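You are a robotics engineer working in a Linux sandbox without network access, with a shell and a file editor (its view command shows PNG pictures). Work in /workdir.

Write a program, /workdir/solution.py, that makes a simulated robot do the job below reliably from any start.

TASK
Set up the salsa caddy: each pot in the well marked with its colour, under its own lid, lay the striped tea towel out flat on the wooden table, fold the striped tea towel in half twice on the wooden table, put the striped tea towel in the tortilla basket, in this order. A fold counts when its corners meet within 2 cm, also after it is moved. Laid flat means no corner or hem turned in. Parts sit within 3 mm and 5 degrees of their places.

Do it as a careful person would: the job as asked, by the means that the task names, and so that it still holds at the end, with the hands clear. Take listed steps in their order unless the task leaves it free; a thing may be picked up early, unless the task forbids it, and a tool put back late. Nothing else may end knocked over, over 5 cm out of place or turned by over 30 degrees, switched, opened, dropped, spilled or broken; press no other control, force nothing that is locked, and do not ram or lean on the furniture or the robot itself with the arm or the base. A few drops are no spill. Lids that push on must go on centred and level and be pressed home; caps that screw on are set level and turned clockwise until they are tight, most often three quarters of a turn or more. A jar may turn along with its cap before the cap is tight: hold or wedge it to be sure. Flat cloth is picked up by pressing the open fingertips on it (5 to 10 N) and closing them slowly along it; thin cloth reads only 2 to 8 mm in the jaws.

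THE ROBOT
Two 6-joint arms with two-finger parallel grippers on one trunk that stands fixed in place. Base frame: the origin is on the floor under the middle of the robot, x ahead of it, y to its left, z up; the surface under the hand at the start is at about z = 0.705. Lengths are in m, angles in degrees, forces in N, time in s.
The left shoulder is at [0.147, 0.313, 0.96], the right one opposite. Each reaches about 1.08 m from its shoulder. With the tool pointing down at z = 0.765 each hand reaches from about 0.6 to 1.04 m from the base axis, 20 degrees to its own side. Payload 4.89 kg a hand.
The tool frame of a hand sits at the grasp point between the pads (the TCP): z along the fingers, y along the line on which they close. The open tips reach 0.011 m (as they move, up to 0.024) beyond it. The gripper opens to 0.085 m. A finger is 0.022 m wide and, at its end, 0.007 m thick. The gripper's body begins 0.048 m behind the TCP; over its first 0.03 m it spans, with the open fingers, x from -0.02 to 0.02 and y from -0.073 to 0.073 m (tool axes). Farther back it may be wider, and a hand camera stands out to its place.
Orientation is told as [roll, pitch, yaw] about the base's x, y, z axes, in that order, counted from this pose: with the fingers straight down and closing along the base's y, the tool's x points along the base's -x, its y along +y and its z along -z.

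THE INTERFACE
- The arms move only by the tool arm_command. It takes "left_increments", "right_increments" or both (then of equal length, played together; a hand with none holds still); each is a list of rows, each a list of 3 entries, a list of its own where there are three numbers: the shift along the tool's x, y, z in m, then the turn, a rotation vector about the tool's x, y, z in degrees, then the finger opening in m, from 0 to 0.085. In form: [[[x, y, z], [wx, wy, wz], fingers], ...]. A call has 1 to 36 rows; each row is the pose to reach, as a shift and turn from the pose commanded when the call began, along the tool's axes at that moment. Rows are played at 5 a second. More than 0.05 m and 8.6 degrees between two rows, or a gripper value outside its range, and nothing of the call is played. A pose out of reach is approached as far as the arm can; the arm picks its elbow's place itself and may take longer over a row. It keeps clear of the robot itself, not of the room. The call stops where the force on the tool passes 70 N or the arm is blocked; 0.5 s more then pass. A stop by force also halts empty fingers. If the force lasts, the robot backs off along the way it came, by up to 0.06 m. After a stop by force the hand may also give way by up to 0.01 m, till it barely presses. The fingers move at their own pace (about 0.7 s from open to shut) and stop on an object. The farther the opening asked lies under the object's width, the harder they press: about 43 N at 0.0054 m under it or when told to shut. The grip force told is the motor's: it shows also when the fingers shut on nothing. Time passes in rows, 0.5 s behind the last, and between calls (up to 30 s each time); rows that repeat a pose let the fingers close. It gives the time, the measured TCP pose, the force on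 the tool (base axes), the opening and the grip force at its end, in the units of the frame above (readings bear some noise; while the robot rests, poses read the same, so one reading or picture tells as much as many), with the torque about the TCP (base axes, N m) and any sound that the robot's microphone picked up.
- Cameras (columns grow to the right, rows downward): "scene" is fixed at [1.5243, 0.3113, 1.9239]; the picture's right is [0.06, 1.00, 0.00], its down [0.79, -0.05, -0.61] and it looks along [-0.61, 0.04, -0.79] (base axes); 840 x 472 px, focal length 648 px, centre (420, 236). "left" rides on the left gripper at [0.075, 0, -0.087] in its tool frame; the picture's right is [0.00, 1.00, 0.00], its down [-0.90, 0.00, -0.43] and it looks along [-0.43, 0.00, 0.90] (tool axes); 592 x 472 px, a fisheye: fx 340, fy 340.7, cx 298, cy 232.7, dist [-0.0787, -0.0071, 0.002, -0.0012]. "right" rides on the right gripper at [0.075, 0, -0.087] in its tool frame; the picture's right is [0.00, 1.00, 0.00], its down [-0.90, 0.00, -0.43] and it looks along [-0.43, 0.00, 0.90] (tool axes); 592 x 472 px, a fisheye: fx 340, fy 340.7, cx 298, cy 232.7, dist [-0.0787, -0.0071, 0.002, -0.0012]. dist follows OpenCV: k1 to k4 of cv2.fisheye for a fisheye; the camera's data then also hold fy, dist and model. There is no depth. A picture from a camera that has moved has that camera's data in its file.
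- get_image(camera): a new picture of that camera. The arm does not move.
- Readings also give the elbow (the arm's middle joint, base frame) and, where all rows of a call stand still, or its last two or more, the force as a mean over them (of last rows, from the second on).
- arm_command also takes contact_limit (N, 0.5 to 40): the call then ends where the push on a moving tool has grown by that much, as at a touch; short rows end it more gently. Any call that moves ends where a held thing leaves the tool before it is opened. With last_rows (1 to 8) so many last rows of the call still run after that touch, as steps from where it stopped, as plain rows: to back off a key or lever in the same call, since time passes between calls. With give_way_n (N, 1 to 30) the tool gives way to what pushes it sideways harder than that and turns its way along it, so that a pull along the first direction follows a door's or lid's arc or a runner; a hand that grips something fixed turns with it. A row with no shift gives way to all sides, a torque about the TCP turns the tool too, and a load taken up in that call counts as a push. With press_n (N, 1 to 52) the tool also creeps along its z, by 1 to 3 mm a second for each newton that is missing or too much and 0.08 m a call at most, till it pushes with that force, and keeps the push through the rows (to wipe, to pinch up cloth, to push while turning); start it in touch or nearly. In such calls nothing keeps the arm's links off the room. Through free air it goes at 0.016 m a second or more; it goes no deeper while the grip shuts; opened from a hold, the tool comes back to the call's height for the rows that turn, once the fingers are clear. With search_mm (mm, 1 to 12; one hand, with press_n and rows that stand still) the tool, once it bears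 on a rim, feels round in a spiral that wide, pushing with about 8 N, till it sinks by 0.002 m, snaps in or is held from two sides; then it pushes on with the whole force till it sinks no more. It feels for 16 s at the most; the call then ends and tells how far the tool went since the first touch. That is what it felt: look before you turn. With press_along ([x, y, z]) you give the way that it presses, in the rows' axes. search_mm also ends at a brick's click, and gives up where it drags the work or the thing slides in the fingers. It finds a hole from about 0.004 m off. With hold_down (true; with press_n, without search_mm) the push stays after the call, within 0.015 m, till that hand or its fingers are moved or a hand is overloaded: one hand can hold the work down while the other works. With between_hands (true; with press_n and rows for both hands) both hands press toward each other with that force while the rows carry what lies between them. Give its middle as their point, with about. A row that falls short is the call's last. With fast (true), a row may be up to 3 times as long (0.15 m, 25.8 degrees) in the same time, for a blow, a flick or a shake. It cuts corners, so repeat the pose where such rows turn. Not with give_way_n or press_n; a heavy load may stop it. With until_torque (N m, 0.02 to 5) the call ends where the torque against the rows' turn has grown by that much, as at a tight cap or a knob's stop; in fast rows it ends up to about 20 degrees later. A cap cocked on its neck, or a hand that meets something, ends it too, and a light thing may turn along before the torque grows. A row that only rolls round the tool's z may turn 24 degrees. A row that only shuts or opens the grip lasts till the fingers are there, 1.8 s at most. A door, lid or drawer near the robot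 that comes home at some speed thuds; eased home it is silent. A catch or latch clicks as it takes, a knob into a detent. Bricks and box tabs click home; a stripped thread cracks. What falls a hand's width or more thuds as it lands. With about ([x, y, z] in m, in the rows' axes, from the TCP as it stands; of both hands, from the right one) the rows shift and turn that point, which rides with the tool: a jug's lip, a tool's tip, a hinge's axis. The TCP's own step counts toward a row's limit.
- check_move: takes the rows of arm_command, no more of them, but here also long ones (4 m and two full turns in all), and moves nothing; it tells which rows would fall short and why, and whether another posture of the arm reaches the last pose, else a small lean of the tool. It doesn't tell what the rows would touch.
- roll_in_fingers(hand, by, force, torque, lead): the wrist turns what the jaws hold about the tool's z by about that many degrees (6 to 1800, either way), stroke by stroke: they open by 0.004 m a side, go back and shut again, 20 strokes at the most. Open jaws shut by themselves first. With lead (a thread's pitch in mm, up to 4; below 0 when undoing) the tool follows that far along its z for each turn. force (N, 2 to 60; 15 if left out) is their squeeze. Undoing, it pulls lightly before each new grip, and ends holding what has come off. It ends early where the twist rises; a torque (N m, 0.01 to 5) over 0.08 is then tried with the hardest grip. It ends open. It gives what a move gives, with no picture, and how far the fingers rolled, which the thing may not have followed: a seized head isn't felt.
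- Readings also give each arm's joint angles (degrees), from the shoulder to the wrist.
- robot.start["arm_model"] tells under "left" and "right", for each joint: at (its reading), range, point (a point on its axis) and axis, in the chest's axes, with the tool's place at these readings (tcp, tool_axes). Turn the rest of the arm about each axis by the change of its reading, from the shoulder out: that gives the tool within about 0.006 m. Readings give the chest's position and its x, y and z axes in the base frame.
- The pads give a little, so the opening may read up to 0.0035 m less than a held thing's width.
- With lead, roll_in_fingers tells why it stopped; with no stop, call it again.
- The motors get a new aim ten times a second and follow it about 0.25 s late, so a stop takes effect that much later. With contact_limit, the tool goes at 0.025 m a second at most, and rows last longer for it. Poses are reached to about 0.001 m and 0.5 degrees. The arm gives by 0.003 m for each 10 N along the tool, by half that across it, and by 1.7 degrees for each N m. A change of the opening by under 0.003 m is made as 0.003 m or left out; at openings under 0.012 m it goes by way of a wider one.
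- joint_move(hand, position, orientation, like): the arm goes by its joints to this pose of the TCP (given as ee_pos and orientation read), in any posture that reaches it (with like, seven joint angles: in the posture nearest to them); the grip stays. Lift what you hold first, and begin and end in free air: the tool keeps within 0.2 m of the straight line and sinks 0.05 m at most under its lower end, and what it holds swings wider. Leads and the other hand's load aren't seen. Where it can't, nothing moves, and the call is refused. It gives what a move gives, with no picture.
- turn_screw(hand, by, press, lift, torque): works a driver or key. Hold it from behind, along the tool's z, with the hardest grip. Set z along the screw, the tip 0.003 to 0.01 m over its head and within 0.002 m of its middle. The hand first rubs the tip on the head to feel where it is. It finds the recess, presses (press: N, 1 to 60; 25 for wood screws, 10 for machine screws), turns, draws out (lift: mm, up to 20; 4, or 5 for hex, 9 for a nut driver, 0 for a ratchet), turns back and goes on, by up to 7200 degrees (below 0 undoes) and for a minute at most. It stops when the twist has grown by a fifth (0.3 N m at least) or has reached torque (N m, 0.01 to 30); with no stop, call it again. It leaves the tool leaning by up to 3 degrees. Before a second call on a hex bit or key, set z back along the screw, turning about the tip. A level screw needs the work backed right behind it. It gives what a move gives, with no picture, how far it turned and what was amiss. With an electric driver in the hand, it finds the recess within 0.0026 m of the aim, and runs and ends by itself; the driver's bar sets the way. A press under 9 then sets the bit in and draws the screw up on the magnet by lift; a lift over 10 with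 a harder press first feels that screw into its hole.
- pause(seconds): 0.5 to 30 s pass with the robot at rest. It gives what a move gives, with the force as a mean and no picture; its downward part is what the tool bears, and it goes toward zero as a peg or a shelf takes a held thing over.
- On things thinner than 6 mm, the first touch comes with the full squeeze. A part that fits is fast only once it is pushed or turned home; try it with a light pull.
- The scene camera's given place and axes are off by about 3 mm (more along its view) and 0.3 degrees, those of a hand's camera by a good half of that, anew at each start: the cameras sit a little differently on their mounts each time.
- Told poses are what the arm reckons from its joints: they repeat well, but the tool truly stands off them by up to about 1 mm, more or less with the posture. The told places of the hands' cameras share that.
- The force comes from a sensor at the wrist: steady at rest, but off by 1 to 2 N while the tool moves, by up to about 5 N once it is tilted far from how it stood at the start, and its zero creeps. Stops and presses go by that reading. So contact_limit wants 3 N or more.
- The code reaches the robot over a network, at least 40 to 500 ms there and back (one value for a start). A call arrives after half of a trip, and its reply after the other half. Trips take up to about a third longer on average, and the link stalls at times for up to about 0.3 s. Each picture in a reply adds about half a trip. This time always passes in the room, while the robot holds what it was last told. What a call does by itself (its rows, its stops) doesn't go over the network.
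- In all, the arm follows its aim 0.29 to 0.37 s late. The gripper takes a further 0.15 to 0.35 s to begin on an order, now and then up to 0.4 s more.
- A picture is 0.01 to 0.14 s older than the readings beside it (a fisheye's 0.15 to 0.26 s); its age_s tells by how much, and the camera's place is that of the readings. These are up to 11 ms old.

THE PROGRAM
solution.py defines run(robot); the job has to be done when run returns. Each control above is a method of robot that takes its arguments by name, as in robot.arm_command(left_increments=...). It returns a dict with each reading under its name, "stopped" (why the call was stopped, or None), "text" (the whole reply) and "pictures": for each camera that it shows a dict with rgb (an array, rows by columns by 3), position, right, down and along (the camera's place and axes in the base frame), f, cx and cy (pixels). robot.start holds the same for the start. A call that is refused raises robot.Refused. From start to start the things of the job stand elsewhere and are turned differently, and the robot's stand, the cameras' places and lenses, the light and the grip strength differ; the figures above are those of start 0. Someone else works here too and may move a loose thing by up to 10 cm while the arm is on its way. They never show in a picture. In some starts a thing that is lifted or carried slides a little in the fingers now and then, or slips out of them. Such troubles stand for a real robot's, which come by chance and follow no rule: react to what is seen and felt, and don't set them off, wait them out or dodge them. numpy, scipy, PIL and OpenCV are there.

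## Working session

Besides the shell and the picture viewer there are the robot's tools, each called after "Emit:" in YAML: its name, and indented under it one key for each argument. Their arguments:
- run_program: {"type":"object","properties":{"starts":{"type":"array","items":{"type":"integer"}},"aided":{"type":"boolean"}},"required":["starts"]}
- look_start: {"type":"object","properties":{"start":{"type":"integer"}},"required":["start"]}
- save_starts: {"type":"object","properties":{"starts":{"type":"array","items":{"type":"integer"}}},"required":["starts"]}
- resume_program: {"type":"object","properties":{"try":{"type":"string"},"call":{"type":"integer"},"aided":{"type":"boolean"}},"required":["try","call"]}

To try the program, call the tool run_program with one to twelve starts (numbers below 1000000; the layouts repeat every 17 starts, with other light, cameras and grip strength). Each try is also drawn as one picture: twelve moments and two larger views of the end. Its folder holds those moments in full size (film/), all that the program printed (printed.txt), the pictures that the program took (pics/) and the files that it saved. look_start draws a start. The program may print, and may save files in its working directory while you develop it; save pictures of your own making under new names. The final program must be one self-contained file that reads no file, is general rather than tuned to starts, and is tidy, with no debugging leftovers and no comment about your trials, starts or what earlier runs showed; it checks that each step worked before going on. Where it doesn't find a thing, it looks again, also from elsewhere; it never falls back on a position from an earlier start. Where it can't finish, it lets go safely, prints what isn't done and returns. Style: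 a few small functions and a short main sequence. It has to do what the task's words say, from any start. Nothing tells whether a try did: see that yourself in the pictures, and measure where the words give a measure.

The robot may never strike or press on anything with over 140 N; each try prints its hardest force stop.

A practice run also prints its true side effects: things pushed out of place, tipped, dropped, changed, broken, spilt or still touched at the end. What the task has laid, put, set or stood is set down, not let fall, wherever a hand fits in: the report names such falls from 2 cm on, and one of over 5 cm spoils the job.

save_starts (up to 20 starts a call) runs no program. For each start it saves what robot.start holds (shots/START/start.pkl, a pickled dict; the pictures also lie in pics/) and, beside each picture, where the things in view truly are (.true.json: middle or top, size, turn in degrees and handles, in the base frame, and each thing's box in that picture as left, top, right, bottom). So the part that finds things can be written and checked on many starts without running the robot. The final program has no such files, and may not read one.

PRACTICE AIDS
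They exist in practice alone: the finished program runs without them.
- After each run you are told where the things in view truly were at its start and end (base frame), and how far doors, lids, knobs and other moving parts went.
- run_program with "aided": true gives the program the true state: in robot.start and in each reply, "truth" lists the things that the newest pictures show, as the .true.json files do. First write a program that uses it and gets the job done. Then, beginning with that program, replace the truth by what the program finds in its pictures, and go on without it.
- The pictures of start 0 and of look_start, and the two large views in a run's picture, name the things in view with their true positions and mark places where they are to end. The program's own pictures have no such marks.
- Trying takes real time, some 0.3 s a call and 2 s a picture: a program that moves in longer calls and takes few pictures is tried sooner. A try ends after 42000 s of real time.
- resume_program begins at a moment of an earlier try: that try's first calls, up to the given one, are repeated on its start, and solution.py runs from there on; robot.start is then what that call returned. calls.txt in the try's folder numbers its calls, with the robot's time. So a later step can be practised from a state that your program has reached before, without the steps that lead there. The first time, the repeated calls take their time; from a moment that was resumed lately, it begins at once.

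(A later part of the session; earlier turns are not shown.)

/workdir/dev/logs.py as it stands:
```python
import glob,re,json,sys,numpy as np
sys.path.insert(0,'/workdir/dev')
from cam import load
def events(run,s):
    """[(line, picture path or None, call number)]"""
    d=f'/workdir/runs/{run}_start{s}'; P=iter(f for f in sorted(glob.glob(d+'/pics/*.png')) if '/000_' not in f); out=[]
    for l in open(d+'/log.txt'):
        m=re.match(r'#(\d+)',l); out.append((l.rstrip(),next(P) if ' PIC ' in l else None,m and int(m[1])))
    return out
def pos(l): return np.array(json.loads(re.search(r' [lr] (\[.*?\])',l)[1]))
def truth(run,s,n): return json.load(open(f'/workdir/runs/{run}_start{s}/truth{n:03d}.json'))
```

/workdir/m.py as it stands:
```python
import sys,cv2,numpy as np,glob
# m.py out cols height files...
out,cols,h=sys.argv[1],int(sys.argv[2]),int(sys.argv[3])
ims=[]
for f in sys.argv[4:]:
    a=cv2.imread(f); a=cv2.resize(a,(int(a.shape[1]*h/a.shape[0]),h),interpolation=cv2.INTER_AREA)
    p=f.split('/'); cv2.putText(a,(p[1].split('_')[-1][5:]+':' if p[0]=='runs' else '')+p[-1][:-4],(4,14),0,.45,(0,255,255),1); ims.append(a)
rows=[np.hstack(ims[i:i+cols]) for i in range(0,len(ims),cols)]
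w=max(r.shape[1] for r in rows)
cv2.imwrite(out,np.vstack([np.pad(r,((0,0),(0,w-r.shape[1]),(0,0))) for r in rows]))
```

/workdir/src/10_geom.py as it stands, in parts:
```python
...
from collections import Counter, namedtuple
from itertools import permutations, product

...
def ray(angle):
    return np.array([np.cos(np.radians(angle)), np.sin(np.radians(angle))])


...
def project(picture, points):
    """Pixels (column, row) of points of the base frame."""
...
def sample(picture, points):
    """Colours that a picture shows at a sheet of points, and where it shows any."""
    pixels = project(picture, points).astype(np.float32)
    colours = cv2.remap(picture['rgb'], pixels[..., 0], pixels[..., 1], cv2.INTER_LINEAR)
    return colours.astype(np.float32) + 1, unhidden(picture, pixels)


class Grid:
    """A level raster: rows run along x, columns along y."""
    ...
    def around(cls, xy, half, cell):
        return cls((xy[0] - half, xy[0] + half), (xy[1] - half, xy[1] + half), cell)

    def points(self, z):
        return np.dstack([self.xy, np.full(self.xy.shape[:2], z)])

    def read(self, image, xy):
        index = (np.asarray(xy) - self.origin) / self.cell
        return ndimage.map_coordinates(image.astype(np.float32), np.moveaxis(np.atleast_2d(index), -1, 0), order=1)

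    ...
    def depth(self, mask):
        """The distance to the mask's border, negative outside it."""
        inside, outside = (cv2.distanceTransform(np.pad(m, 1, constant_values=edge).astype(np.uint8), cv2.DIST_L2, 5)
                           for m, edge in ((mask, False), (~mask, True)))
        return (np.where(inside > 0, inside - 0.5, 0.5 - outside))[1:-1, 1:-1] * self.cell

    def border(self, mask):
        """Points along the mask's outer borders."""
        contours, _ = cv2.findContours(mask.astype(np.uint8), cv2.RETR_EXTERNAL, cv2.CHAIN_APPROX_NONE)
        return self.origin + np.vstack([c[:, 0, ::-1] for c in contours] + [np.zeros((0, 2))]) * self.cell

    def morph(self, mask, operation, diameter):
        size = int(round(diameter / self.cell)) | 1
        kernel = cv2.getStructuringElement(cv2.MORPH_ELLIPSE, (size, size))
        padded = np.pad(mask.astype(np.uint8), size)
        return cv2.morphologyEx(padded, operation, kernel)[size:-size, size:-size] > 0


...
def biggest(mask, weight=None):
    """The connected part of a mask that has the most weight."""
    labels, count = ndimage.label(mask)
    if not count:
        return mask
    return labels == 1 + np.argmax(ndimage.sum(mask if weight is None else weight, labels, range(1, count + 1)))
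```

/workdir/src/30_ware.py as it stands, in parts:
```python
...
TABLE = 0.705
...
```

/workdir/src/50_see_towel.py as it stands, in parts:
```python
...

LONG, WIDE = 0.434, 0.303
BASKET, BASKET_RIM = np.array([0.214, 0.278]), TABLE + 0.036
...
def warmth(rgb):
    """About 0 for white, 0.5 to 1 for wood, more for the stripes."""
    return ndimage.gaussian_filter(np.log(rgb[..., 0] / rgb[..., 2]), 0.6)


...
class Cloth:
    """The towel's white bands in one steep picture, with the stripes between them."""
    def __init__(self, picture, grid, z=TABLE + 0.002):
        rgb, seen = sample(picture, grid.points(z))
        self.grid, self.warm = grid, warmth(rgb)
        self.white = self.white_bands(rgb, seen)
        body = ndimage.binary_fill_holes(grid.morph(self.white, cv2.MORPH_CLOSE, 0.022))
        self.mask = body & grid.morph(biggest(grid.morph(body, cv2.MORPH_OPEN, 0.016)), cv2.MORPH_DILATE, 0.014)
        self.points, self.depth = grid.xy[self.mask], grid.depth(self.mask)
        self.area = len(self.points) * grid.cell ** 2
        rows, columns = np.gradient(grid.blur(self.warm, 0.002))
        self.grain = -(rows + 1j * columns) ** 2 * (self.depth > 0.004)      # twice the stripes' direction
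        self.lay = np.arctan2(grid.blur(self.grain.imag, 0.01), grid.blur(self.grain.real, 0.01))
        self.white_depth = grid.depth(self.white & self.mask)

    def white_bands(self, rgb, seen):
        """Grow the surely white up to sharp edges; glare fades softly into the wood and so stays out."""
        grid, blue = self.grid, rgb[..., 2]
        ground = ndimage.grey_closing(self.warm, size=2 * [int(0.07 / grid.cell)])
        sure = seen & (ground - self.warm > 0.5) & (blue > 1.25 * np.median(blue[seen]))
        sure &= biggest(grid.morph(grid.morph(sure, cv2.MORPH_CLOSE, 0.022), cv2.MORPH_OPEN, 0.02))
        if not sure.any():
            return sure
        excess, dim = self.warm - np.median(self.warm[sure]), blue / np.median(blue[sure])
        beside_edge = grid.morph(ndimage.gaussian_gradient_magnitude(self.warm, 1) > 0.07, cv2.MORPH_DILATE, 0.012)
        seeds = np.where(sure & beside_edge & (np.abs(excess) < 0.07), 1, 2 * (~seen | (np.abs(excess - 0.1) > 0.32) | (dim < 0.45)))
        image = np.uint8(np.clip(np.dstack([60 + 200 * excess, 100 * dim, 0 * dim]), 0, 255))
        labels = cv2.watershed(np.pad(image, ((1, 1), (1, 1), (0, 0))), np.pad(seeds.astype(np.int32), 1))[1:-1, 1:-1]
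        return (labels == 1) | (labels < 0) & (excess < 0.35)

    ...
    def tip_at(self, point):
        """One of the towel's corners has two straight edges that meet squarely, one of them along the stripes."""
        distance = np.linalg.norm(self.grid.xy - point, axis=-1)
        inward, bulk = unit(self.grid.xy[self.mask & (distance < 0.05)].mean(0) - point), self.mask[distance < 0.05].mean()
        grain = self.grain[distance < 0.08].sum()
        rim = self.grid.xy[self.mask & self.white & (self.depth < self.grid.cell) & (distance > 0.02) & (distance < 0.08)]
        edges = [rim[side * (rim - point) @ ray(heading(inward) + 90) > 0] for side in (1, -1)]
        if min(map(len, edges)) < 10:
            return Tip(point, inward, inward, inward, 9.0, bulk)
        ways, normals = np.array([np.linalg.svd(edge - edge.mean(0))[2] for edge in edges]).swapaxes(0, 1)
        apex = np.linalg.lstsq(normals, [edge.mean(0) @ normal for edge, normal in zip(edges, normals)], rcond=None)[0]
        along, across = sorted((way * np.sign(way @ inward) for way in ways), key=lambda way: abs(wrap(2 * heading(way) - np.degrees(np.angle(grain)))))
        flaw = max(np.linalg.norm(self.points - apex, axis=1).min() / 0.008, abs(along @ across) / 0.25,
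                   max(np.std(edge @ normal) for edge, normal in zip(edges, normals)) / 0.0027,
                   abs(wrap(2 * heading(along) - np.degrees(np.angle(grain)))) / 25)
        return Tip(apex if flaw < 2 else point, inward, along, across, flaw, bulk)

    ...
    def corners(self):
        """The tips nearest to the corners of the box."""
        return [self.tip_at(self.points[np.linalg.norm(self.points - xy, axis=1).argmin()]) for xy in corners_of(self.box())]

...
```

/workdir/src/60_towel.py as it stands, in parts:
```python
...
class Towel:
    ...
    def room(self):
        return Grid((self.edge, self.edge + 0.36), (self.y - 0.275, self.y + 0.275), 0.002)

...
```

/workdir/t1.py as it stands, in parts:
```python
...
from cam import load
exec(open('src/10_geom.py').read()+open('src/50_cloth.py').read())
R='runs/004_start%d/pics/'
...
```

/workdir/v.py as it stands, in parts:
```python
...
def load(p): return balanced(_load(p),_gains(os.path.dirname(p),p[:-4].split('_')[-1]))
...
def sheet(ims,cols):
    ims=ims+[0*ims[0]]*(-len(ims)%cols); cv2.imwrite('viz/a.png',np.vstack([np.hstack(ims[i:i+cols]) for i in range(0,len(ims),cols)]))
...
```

View /workdir/viz/a.png

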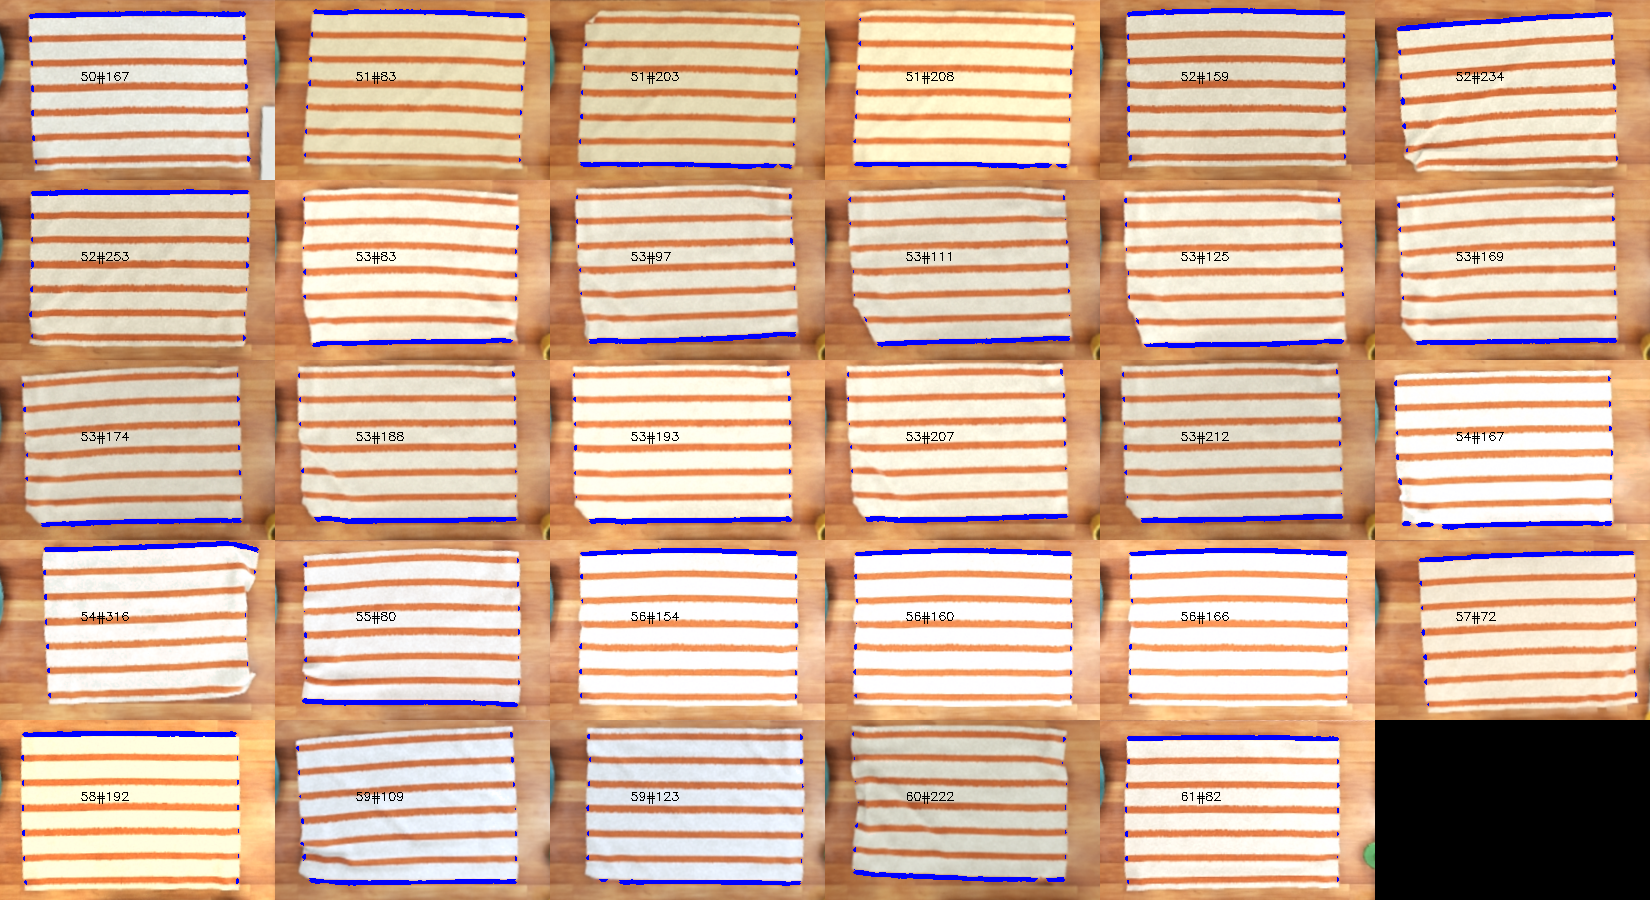

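```bash
cd /workdir && cp src/60_towel.py dev/old60b.py && cp src/50_see_towel.py dev/old50b.py && python3 - <<'E'
import re
s=open('src/50_see_towel.py').read()
s=s.replace("LONG, WIDE = 0.434, 0.303","LONG, WIDE = 0.434, 0.311")
s=s.replace('''        rgb, seen = sample(picture, grid.points(z))
        self.grid, self.warm = grid, warmth(rgb)
        self.white = self.white_bands(rgb, seen)
        body = ndimage.binary_fill_holes(grid.morph(self.white, cv2.MORPH_CLOSE, 0.022))
        self.mask = body & grid.morph(biggest(grid.morph(body, cv2.MORPH_OPEN, 0.016)), cv2.MORPH_DILATE, 0.014)
        self.points, self.depth = grid.xy[self.mask], grid.depth(self.mask)
        self.area = len(self.points) * grid.cell ** 2
''','''        self.rgb, self.seen = sample(picture, grid.points(z))
        self.grid, self.warm = grid, warmth(self.rgb)
        self.white = self.white_bands(self.rgb, self.seen)
        body = ndimage.binary_fill_holes(grid.morph(self.white, cv2.MORPH_CLOSE, 0.022))
        self.cover(body & grid.morph(biggest(grid.morph(body, cv2.MORPH_OPEN, 0.016)), cv2.MORPH_DILATE, 0.014), self.white)
''')
s=s.replace('''    def white_bands(self, rgb, seen):''','''    def cover(self, mask, sharp):
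        """Take a mask as the cloth; its rim counts where it is sharp."""
        self.mask, self.points, self.depth = mask, self.grid.xy[mask], self.grid.depth(mask)
        self.area, self.rim = len(self.points) * self.grid.cell ** 2, mask & sharp & (self.depth < self.grid.cell)

    def whole(self):
        """The cloth with a stripe that runs along its rim; the stripes farther in teach how it differs from the ground."""
        grid, colour, whole = self.grid, np.log(self.rgb), copy(self)
        stripes = colour[(self.white_depth < -0.003) & (self.depth > 0.004)]
        ground = colour[self.seen & (np.abs(self.depth + 0.022) < 0.008)]
        if min(len(stripes), len(ground)) > 50:
            contrast = stripes.mean(0) - ground.mean(0)
            weights = np.linalg.solve(np.cov(stripes.T) + np.cov(ground.T) + 1e-4 * np.eye(3), contrast)
            hem = ((colour - ground.mean(0)) @ weights > 0.6 * contrast @ weights) & (self.depth > -0.016)
            whole.cover(biggest(grid.morph(grid.morph(self.mask | hem, cv2.MORPH_CLOSE, 0.006), cv2.MORPH_OPEN, 0.006)), True)
        return whole

    def white_bands(self, rgb, seen):''')
s=s.replace("rim = self.grid.xy[self.mask & self.white & (self.depth < self.grid.cell) & (distance > 0.02) & (distance < 0.08)]","rim = self.grid.xy[self.rim & (distance > 0.02) & (distance < 0.08)]")
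open('src/50_see_towel.py','w').write(s)
s=open('src/10_geom.py').read()
s=s.replace("from itertools import","from copy import copy\nfrom itertools import")
open('src/10_geom.py','w').write(s)
E
cat > t24.py <<'E'
from v import *
run=sys.argv[1]; ims=[]
for s in sys.argv[2:]:
    E=events(run,s); ex,yc=room(run,s); last=None
    for l,p,n in E:
        if p: last=(p,n)
        if l.startswith('LOOK') and float(l.split()[1][1:-1])>.92:
            P=load(last[0]); g=Grid((ex-.0,ex+.36),(yc-.275,yc+.275),.002); c0=Cloth(P,g); c=c0.whole()
            T=[t for t in truth(run,s,last[1]) if 'towel' in t['name']][0]; q=np.array(T['own_corners'])[:,:2]; d=lambda i,j: round(1000*np.linalg.norm(q[i]-q[j]))
            K=c.corners(); a,b,cc,dd=(k.point for k in K)
            gap=[round(1000*np.linalg.norm(c.points-k.point,axis=1).min()) for k in K]
            miss=[round(1000*np.linalg.norm(q-k.point,axis=1).min()) for k in K]
            print_(f'{s}#{last[1]}',T['lies_open'],'true',d(0,3),d(1,2),d(0,1),d(2,3),d(0,2),d(1,3),'| seen',np.rint(1000*np.linalg.norm([b-a,cc-dd,dd-a,cc-b],axis=1)).astype(int),'area',round(c.area/LONG/WIDE,3),'flaw',np.round([k.flaw for k in K],1),'gap',gap,'miss',miss)
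E
python3 t24.py 017 50 51 52 53 54 55 56 57 58 59 60 61
```

```text
50#167 0.99 true 314 312 430 435 528 540 | seen [315 311 430 429] area 1.001 flaw [0.6 0.7 0.6 0.6] gap [2, 3, 2, 2] miss [5, 2, 2, 1]
51#83 0.98 true 310 306 432 428 536 522 | seen [308 312 427 436] area 0.996 flaw [0.6 1.  1.  0.8] gap [2, 8, 1, 5] miss [6, 3, 8, 4]
51#203 0.97 true 306 289 408 426 534 489 | seen [311 298 424 429] area 0.987 flaw [1.8 0.8 0.9 0.9] gap [14, 6, 1, 4] miss [25, 1, 9, 5]
51#208 0.97 true 306 305 423 426 534 512 | seen [311 301 431 429] area 0.991 flaw [0.6 0.7 1.1 0.8] gap [5, 6, 2, 5] miss [7, 0, 7, 5]
52#159 0.99 true 305 310 431 434 530 532 | seen [310 311 436 431] area 1.014 flaw [0.5 0.6 0.8 0.7] gap [3, 1, 4, 2] miss [7, 2, 1, 2]
52#234 0.95 true 263 311 404 430 494 517 | seen [289 313 430 419] area 0.961 flaw [0.7 1.6 0.9 0.6] gap [2, 13, 7, 3] miss [6, 23, 5, 2]
52#253 1.0 true 300 313 423 434 529 525 | seen [307 312 435 424] area 1.008 flaw [0.6 0.5 0.7 0.7] gap [1, 3, 3, 3] miss [3, 4, 3, 3]
53#83 0.95 true 299 296 428 395 520 495 | seen [310 288 427 397] area 0.974 flaw [0.7 1.2 1.  0.8] gap [4, 1, 1, 1] miss [7, 9, 11, 3]
53#97 0.96 true 304 295 430 415 531 505 | seen [310 291 431 412] area 0.988 flaw [0.6 0.9 0.6 0.6] gap [4, 1, 3, 1] miss [7, 5, 7, 7]
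53#111 0.96 true 280 300 432 371 535 450 | seen [296 296 433 394] area 0.984 flaw [0.7 2.2 0.9 0.6] gap [4, 0, 0, 1] miss [6, 38, 8, 6]
53#125 0.97 true 296 303 431 384 536 472 | seen [313 299 430 390] area 0.992 flaw [0.6 1.8 0.8 0.6] gap [1, 2, 0, 2] miss [3, 24, 10, 4]
53#169 0.97 true 271 314 431 404 528 489 | seen [283 308 433 412] area 0.984 flaw [0.8 2.3 0.9 0.8] gap [1, 0, 0, 1] miss [3, 18, 7, 2]
53#174 0.97 true 274 314 431 404 528 491 | seen [282 305 434 415] area 0.988 flaw [0.7 2.4 0.9 0.8] gap [1, 0, 2, 2] miss [5, 20, 10, 2]
53#188 0.99 true 284 312 431 401 534 487 | seen [306 308 434 423] area 1.003 flaw [0.7 1.9 0.9 0.7] gap [3, 15, 2, 1] miss [8, 35, 6, 5]
53#193 1.0 true 285 312 431 404 534 490 | seen [296 309 434 413] area 1.009 flaw [0.8 2.4 0.9 0.7] gap [2, 0, 1, 2] miss [7, 20, 8, 4]
53#207 0.98 true 285 311 431 401 536 485 | seen [307 306 434 420] area 1.003 flaw [0.7 1.9 0.7 0.8] gap [2, 15, 2, 1] miss [6, 36, 7, 4]
53#212 0.99 true 287 311 431 404 536 488 | seen [299 306 434 414] area 1.01 flaw [0.7 2.1 0.8 0.8] gap [2, 0, 0, 1] miss [6, 21, 7, 3]
54#167 0.98 true 302 313 432 422 531 522 | seen [300 310 431 414] area 0.985 flaw [0.5 1.1 0.9 0.7] gap [3, 1, 1, 2] miss [5, 8, 7, 3]
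54#308 0.92 true 246 309 410 421 497 501 | seen [317 283 434 416] area 0.94 flaw [0.6 1.2 1.9 1.7] gap [4, 10, 15, 14] miss [2, 11, 23, 18]
54#316 0.94 true 249 311 413 426 495 512 | seen [315 285 436 401] area 0.95 flaw [0.6 0.7 2.4 0.9] gap [5, 4, 0, 7] miss [3, 6, 31, 12]
55#80 0.97 true 295 311 431 430 524 529 | seen [295 311 427 427] area 0.985 flaw [0.6 1.1 0.7 0.7] gap [1, 2, 3, 2] miss [2, 2, 1, 5]
56#154 0.98 true 304 309 433 436 531 533 | seen [304 310 431 433] area 1.008 flaw [0.6 0.7 0.6 0.8] gap [1, 3, 3, 1] miss [3, 1, 1, 2]
56#160 0.98 true 304 309 433 436 531 533 | seen [301 310 433 435] area 1.01 flaw [0.4 0.7 0.8 0.7] gap [2, 3, 4, 1] miss [1, 2, 1, 4]
56#166 0.98 true 304 309 433 436 531 533 | seen [305 310 434 436] area 1.012 flaw [0.6 0.7 0.7 0.6] gap [3, 4, 3, 2] miss [2, 2, 1, 2]
57#72 0.98 true 310 307 421 433 527 527 | seen [310 305 429 422] area 0.991 flaw [0.6 0.7 0.9 0.7] gap [2, 4, 4, 3] miss [1, 1, 2, 3]
58#192 1.0 true 316 311 422 432 531 528 | seen [317 316 431 429] area 1.015 flaw [0.5 0.7 0.7 0.8] gap [1, 6, 3, 6] miss [3, 6, 4, 4]
59#109 0.96 true 266 316 433 418 526 503 | seen [281 314 432 432] area 0.976 flaw [0.7 1.3 1.  0.7] gap [1, 11, 2, 2] miss [4, 19, 4, 2]
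59#123 0.99 true 290 315 430 417 533 507 | seen [298 315 429 429] area 0.999 flaw [0.9 1.2 0.9 0.7] gap [2, 4, 5, 1] miss [1, 14, 2, 2]
60#222 0.94 true 294 302 429 426 528 514 | seen [296 300 429 425] area 0.965 flaw [1.  0.6 1.2 0.9] gap [3, 4, 3, 3] miss [2, 0, 6, 3]
61#82 0.97 true 312 306 429 429 529 528 | seen [309 302 420 423] area 0.97 flaw [0.7 0.7 0.8 0.6] gap [1, 4, 3, 2] miss [5, 1, 7, 6]
```

```bash
cd /workdir && cat > t25.py <<'E'
from v import *
def pic(run,s,n):
    for l,p,k in events(run,s):
        if p and k==n: return p
ims=[]
for s,n,k in ((59,123,3),(54,167,3),(53,193,3),(51,208,2),(60,222,2),(55,80,3)):
    ex,yc=room('017',s); P=load(pic('017',s,n)); q=np.array([t for t in truth('017',s,n) if 'towel' in t['name']][0]['own_corners'])[k,:2]
    c=Cloth(P,Grid((ex,ex+.36),(yc-.275,yc+.275),.002)).whole(); g=Grid.around(q,.06,.0004)
    im=np.ascontiguousarray(np.uint8((sample(P,g.points(TABLE+.002))[0]-1).clip(0,255))[:300,:300,::-1]); px=lambda q:tuple(int(round(a)) for a in ((np.array(q[:2])-g.origin)/g.cell)[::-1])
    for p in c.grid.border(c.mask): cv2.circle(im,px(p),1,(255,0,0),-1)
    cv2.circle(im,px(q),3,(0,255,0),-1); ims.append(im)
sheet(ims,6)
E
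python3 t25.py; python3 m.py viz/b.png 3 400 runs/034_start39/pics/00[1-9]*right.png
```

```text
[ WARN:0@0.016] global loadsave.cpp:275 findDecoder imread_('runs/034_start39/pics/00[1-9]*right.png'): can't open/read file: check file path/integrity
Traceback (most recent call last):
  File "/workdir/m.py", line 6, in <module>
    a=cv2.imread(f); a=cv2.resize(a,(int(a.shape[1]*h/a.shape[0]),h),interpolation=cv2.INTER_AREA)
                                         ^^^^^^^
AttributeError: 'NoneType' object has no attribute 'shape'
```

View /workdir/viz/a.png

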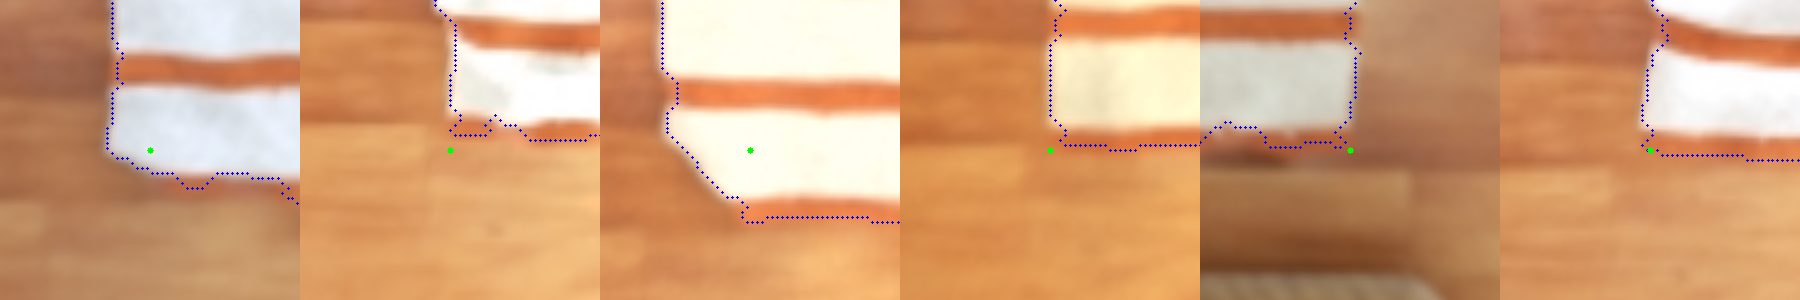

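View /workdir/viz/b.png

```text
The path /workdir/viz/b.png does not exist. Please provide a valid path.
```

```bash
cd /workdir && grep -n "def whole" src/50_see_towel.py && ls runs/034_start39/pics | head -30 && python3 m.py viz/b.png 3 400 $(ls runs/034_start39/pics/*right.png | grep -v /000_ | head -3)
```

```text
67:    def whole(self):
115_right.json
115_right.png
118_right.json
118_right.png
120_right.json
120_right.png
122_right.json
122_right.png
132_left.json
132_left.png
```

View /workdir/viz/b.png

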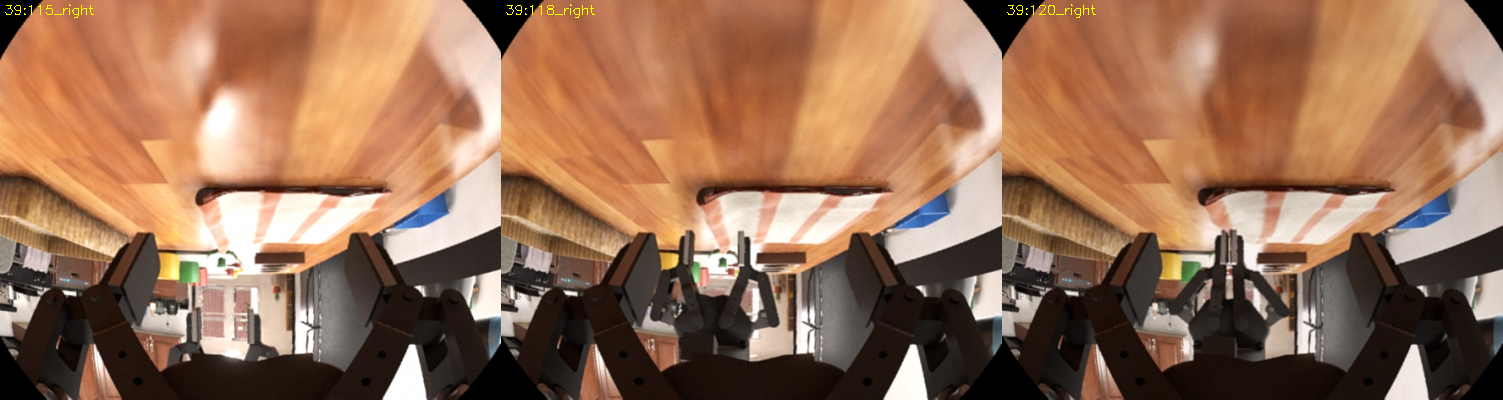

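```bash
cd /workdir && cat > t26.py <<'E'
from v import *
P=load('runs/034_start39/pics/115_right.png')
for name,uv in (('spine',(196*1.18,193*1.18)),('hem',(390*1.18,188*1.18)),('top',(207*1.18,203*1.18))):
    X,Z=np.meshgrid(np.arange(.3,.7,.0005),np.arange(.70,.75,.0005)); pts=np.dstack([X,0*X+.185-.107,Z]); e=np.linalg.norm(project(P,pts)-uv,axis=-1); i=np.unravel_index(e.argmin(),e.shape); print_(name,pts[i],e[i])
E
python3 t26.py; grep -v TOWEL runs/034_start39/log.txt | head -14 | cut -c1-130; grep TOWEL runs/034_start39/log.txt | sed -n 3p; cat dev/kin.py | head -60
```

```text
spine [0.5615 0.078  0.709 ] 0.39428143767465806
hem [0.407  0.078  0.7045] 0.34064514019524345
top [0.553 0.078 0.717] 0.1643664320257003
#1 t=171/41 l [0.5496,0.2749,0.7391] o=[-0.2,20.2,90.1] F=[-1.1,-0.5,1.6] w=0.0032 g=33.3  
#1 t=171/41 r [0.5508,0.0947,0.7381] o=[0.2,-20.1,89.9] F=[0.5,-0.6,3.2] w=0.0029 g=34.5  
#2 t=173/53 l [0.5495,0.2749,0.7391] o=[-0.2,20.2,90.1] F=[-0.5,0.2,-0.2] w=0.0253 g=0.2  
#2 t=173/53 r [0.5501,0.0946,0.7372] o=[0.1,-20.0,89.9] F=[1.1,-0.7,0.5] w=0.025 g=0.1  
#3 t=175/61 l [0.55,0.2752,0.8281] o=[-0.2,20.2,90.1] F=[0.4,-0.5,0.0] w=0.0253 g=0.0  
#3 t=175/61 r [0.5503,0.0945,0.8272] o=[0.1,-20.1,89.9] F=[0.3,-0.4,-0.9] w=0.025 g=0.1  
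#4 t=176/63 l [0.5508,0.1893,0.8231] o=[-0.3,3.6,90.2] F=[0.8,23.7,2.9] w=0.0506 g=0.1  
#5 t=179/66 r [0.5205,-0.0044,0.7735] o=[0.1,-45.3,90.2] F=[1.3,-0.7,-0.5] w=0.0848 g=0.1  
#6 PIC right
#7 t=182/72 l [0.5613,0.1861,0.7384] o=[0.1,-3.4,90.0] F=[0.8,0.2,0.6] w=0.0506 g=0.0  
#8 PIC right
#9 t=184/84 l [0.5466,0.186,0.7403] o=[-0.1,-3.4,90.0] F=[1.0,0.2,0.8] w=0.0032 g=33.8  
#10 PIC right
#11 t=187/116 l [0.547,0.173,0.9401] o=[0.0,-3.4,90.0] F=[0.9,0.0,-0.7] w=0.0032 g=33.2  
   TOWEL [[0.41,0.083,0.706],[0.423,0.079,0.706],[0.405,0.08,0.71],[0.405,0.082,0.707]] open 0.25 top 0.729
import numpy as np, pickle
from scipy.spatial.transform import Rotation as Rot
from scipy.optimize import least_squares
DOWN = np.diag([-1.0, 1.0, -1.0])
def ori(roll=0, pitch=0, yaw=0):
    return Rot.from_euler('xyz', [roll, pitch, yaw], degrees=True).as_matrix() @ DOWN
S = pickle.load(open('/workdir/shots/0/start.pkl', 'rb'))
M = S['arm_model']; CH = np.array(S['chest position'])
IDX = [0, 1, 3, 4, 5, 6]
def fk(h, q):
    m = M[h]; R = np.eye(3); t = np.zeros(3); pts = []
    for i, a in zip(IDX, q):
        p = np.array(m['point'][i]); ax = np.array(m['axis'][i])
        pts.append(R @ p + t + CH)
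        r = Rot.from_rotvec(ax * np.radians(a - m['at'][i])).as_matrix()
        t = t + R @ (p - r @ p); R = R @ r
    return R @ np.array(m['tcp']) + t + CH, R @ np.array(m['tool_axes']).T, np.array(pts)
def ik(h, p, R, q0=None):
    m = M[h]; q0 = np.array([m['at'][i] for i in IDX]) if q0 is None else q0
    lo = np.array([m['range'][i][0] for i in IDX]); hi = np.array([m['range'][i][1] for i in IDX])
    def f(q):
        a, A, _ = fk(h, q)
        return np.r_[a - p, .3 * Rot.from_matrix(A.T @ R).as_rotvec()]
    r = least_squares(f, np.clip(q0, lo + .01, hi - .01), bounds=(lo, hi))
    return r.x, np.linalg.norm(r.fun)
if __name__ == '__main__':
    np.set_printoptions(precision=3, suppress=True)
    print(fk('right', [37.4, 59.7, 61.2, 120.9, 89.7, 37.3]))
    for h, p, o in [('right', [.567, .221, 1.132], (0, 0, 0)), ('right', [.55, .1, 1.25], (45, 0, 0)), ('right', [.55, .1, 1.25], (0, 0, 0)),('right', [.55, .1, 1.25], (60, 0, 0)),
                    ('left', [.55, .3, 1.25], (0, 0, 0)), ('left', [.96, .19, .74], (0, 0, 0)), ('left', [.96, .19, .74], (0, -20, 0)), ('left', [.25, .4, .8], (0, 0, 0)),('left', [.3, .35, 1.0], (0, 0, 0)), ('right', [.25, -.05, .8], (0, 0, 0)), ('left', [.467, .45, .76], (0, 0, 0))]:
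        q, e = ik(h, np.array(p), ori(*o)); print(h, p, o, q, round(e, 4))
```

```bash
cd /workdir && cat > t24.py <<'E'
from v import *
def sides(c):
    box=c.box(); A=np.array([ray(box.angle),ray(box.angle+90)]); L=(c.grid.xy[c.rim]-box.middle)@A.T; half=box.size/2; fits={}; dents=[]
    for k in (0,1):
        for sg in (-1,1):
            p=L[(sg*L[:,k]>half[k]-.06)&(np.abs(L[:,1-k])<half[1-k]-.04)]
            fits[k,sg]=f=np.polyfit(p[:,1-k],p[:,k],2); dents.append(np.max(sg*(np.polyval(f,p[:,1-k])-p[:,k])))
    out=[]
    for sx,sy in ((-1,-1),(1,-1),(1,1),(-1,1)):
        x,y=sx*half[0],sy*half[1]
        for _ in range(3): x,y=np.polyval(fits[0,sx],y),np.polyval(fits[1,sy],x)
        out.append(box.middle+np.array([x,y])@A)
    return np.array(out),dents
if __name__=='__main__':
  run=sys.argv[1]; ims=[]
  for s in sys.argv[2:]:
    E=events(run,s); ex,yc=room(run,s); last=None
    for l,p,n in E:
        if p: last=(p,n)
        if l.startswith('LOOK') and float(l.split()[1][1:-1])>.92:
            P=load(last[0]); g=Grid((ex-.0,ex+.36),(yc-.275,yc+.275),.002); c0=Cloth(P,g); c=c0.whole()
            T=[t for t in truth(run,s,last[1]) if 'towel' in t['name']][0]; q=np.array(T['own_corners'])[:,:2]; d=lambda i,j: round(1000*np.linalg.norm(q[i]-q[j]))
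            K,dents=sides(c); a,b,cc,dd=K
            gap=[round(1000*np.linalg.norm(c.points-k,axis=1).min()) for k in K]
            miss=[round(1000*np.linalg.norm(q-k,axis=1).min()) for k in K]
            print_(f'{s}#{last[1]}',T['lies_open'],'true',d(0,3),d(1,2),d(0,1),d(2,3),'| seen',np.rint(1000*np.linalg.norm([b-a,cc-dd,dd-a,cc-b],axis=1)).astype(int),'area',round(c.area/LONG/WIDE,3),'gap',gap,'miss',miss,'dent',np.rint(1000*np.array(dents)).astype(int))
E
python3 t24.py 017 50 51 52 53 54 55 56 57 58 59 60 61
```

```text
50#167 0.99 true 314 312 430 435 | seen [311 307 427 431] area 1.001 gap [2, 3, 1, 1] miss [5, 6, 4, 4] dent [1 1 5 4]
51#83 0.98 true 310 306 432 428 | seen [306 308 427 432] area 0.996 gap [1, 6, 0, 5] miss [8, 2, 5, 4] dent [2 2 5 5]
51#203 0.97 true 306 289 408 426 | seen [307 304 424 428] area 0.987 gap [16, 3, 4, 3] miss [26, 3, 4, 3] dent [2 7 4 5]
51#208 0.97 true 306 305 423 426 | seen [309 304 428 430] area 0.991 gap [5, 4, 5, 4] miss [8, 3, 5, 3] dent [1 5 5 4]
52#159 0.99 true 305 310 431 434 | seen [307 305 433 433] area 1.014 gap [2, 2, 1, 1] miss [7, 7, 6, 2] dent [1 1 3 4]
52#234 0.95 true 263 311 404 430 | seen [287 308 423 411] area 0.961 gap [2, 12, 1, 1] miss [7, 21, 5, 4] dent [2 2 5 5]
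52#253 1.0 true 300 313 423 434 | seen [308 312 430 422] area 1.008 gap [1, 3, 1, 1] miss [6, 4, 4, 1] dent [1 1 4 4]
53#83 0.95 true 299 296 428 395 | seen [307 293 418 406] area 0.974 gap [0, 1, 6, 2] miss [9, 14, 4, 2] dent [2 2 6 5]
53#97 0.96 true 304 295 430 415 | seen [304 295 426 419] area 0.988 gap [1, 2, 5, 3] miss [5, 7, 5, 9] dent [2 2 5 5]
53#111 0.96 true 280 300 432 371 | seen [301 297 418 396] area 0.984 gap [1, 6, 3, 2] miss [7, 45, 7, 8] dent [ 2 15  8  4]
53#125 0.97 true 296 303 431 384 | seen [306 300 421 404] area 0.992 gap [1, 5, 2, 2] miss [5, 31, 8, 6] dent [2 5 7 5]
53#169 0.97 true 271 314 431 404 | seen [293 307 433 427] area 0.984 gap [1, 21, 1, 1] miss [6, 40, 8, 5] dent [1 2 4 4]
53#174 0.97 true 274 314 431 404 | seen [298 307 433 429] area 0.988 gap [1, 23, 1, 1] miss [6, 42, 7, 5] dent [2 2 5 4]
53#188 0.99 true 284 312 431 401 | seen [304 304 435 424] area 1.003 gap [2, 17, 1, 2] miss [7, 37, 8, 3] dent [1 2 4 5]
53#193 1.0 true 285 312 431 404 | seen [310 307 431 427] area 1.009 gap [1, 21, 0, 1] miss [4, 41, 7, 5] dent [1 2 5 5]
53#207 0.98 true 285 311 431 401 | seen [305 301 434 424] area 1.003 gap [1, 17, 1, 1] miss [6, 38, 8, 4] dent [1 2 4 4]
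53#212 0.99 true 287 311 431 404 | seen [309 305 433 429] area 1.01 gap [1, 20, 2, 1] miss [5, 41, 5, 4] dent [1 2 4 4]
54#167 0.98 true 302 313 432 422 | seen [302 304 421 408] area 0.985 gap [2, 1, 1, 0] miss [8, 9, 12, 5] dent [1 6 5 5]
54#308 0.92 true 246 309 410 421 | seen [310 298 446 415] area 0.94 gap [1, 4, 21, 32] miss [3, 6, 28, 36] dent [3 7 4 9]
54#316 0.94 true 249 311 413 426 | seen [310 307 447 418] area 0.95 gap [0, 1, 23, 26] miss [2, 3, 38, 30] dent [4 5 4 7]
55#80 0.97 true 295 311 431 430 | seen [295 305 425 423] area 0.985 gap [1, 3, 3, 1] miss [5, 8, 3, 6] dent [2 2 4 4]
56#154 0.98 true 304 309 433 436 | seen [301 304 429 434] area 1.008 gap [1, 3, 1, 0] miss [3, 3, 6, 4] dent [1 1 5 4]
56#160 0.98 true 304 309 433 436 | seen [302 305 431 437] area 1.01 gap [1, 5, 1, 1] miss [1, 5, 5, 4] dent [1 2 5 4]
56#166 0.98 true 304 309 433 436 | seen [304 305 431 437] area 1.012 gap [1, 5, 1, 0] miss [3, 3, 5, 2] dent [1 1 5 5]
57#72 0.98 true 310 307 421 433 | seen [308 309 428 414] area 0.991 gap [1, 2, 6, 1] miss [3, 2, 7, 4] dent [2 3 4 5]
58#192 1.0 true 316 311 422 432 | seen [313 310 428 426] area 1.015 gap [1, 2, 0, 4] miss [2, 6, 0, 6] dent [2 2 4 3]
59#109 0.96 true 266 316 433 418 | seen [286 311 430 426] area 0.976 gap [3, 13, 1, 1] miss [3, 20, 6, 3] dent [1 2 5 5]
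59#123 0.99 true 290 315 430 417 | seen [302 308 419 424] area 0.999 gap [0, 8, 1, 1] miss [7, 17, 7, 4] dent [1 6 6 4]
60#222 0.94 true 294 302 429 426 | seen [289 296 428 428] area 0.965 gap [10, 6, 2, 1] miss [8, 5, 9, 9] dent [2 5 6 6]
61#82 0.97 true 312 306 429 429 | seen [304 298 415 418] area 0.97 gap [1, 1, 1, 1] miss [9, 4, 10, 8] dent [2 1 4 4]
```

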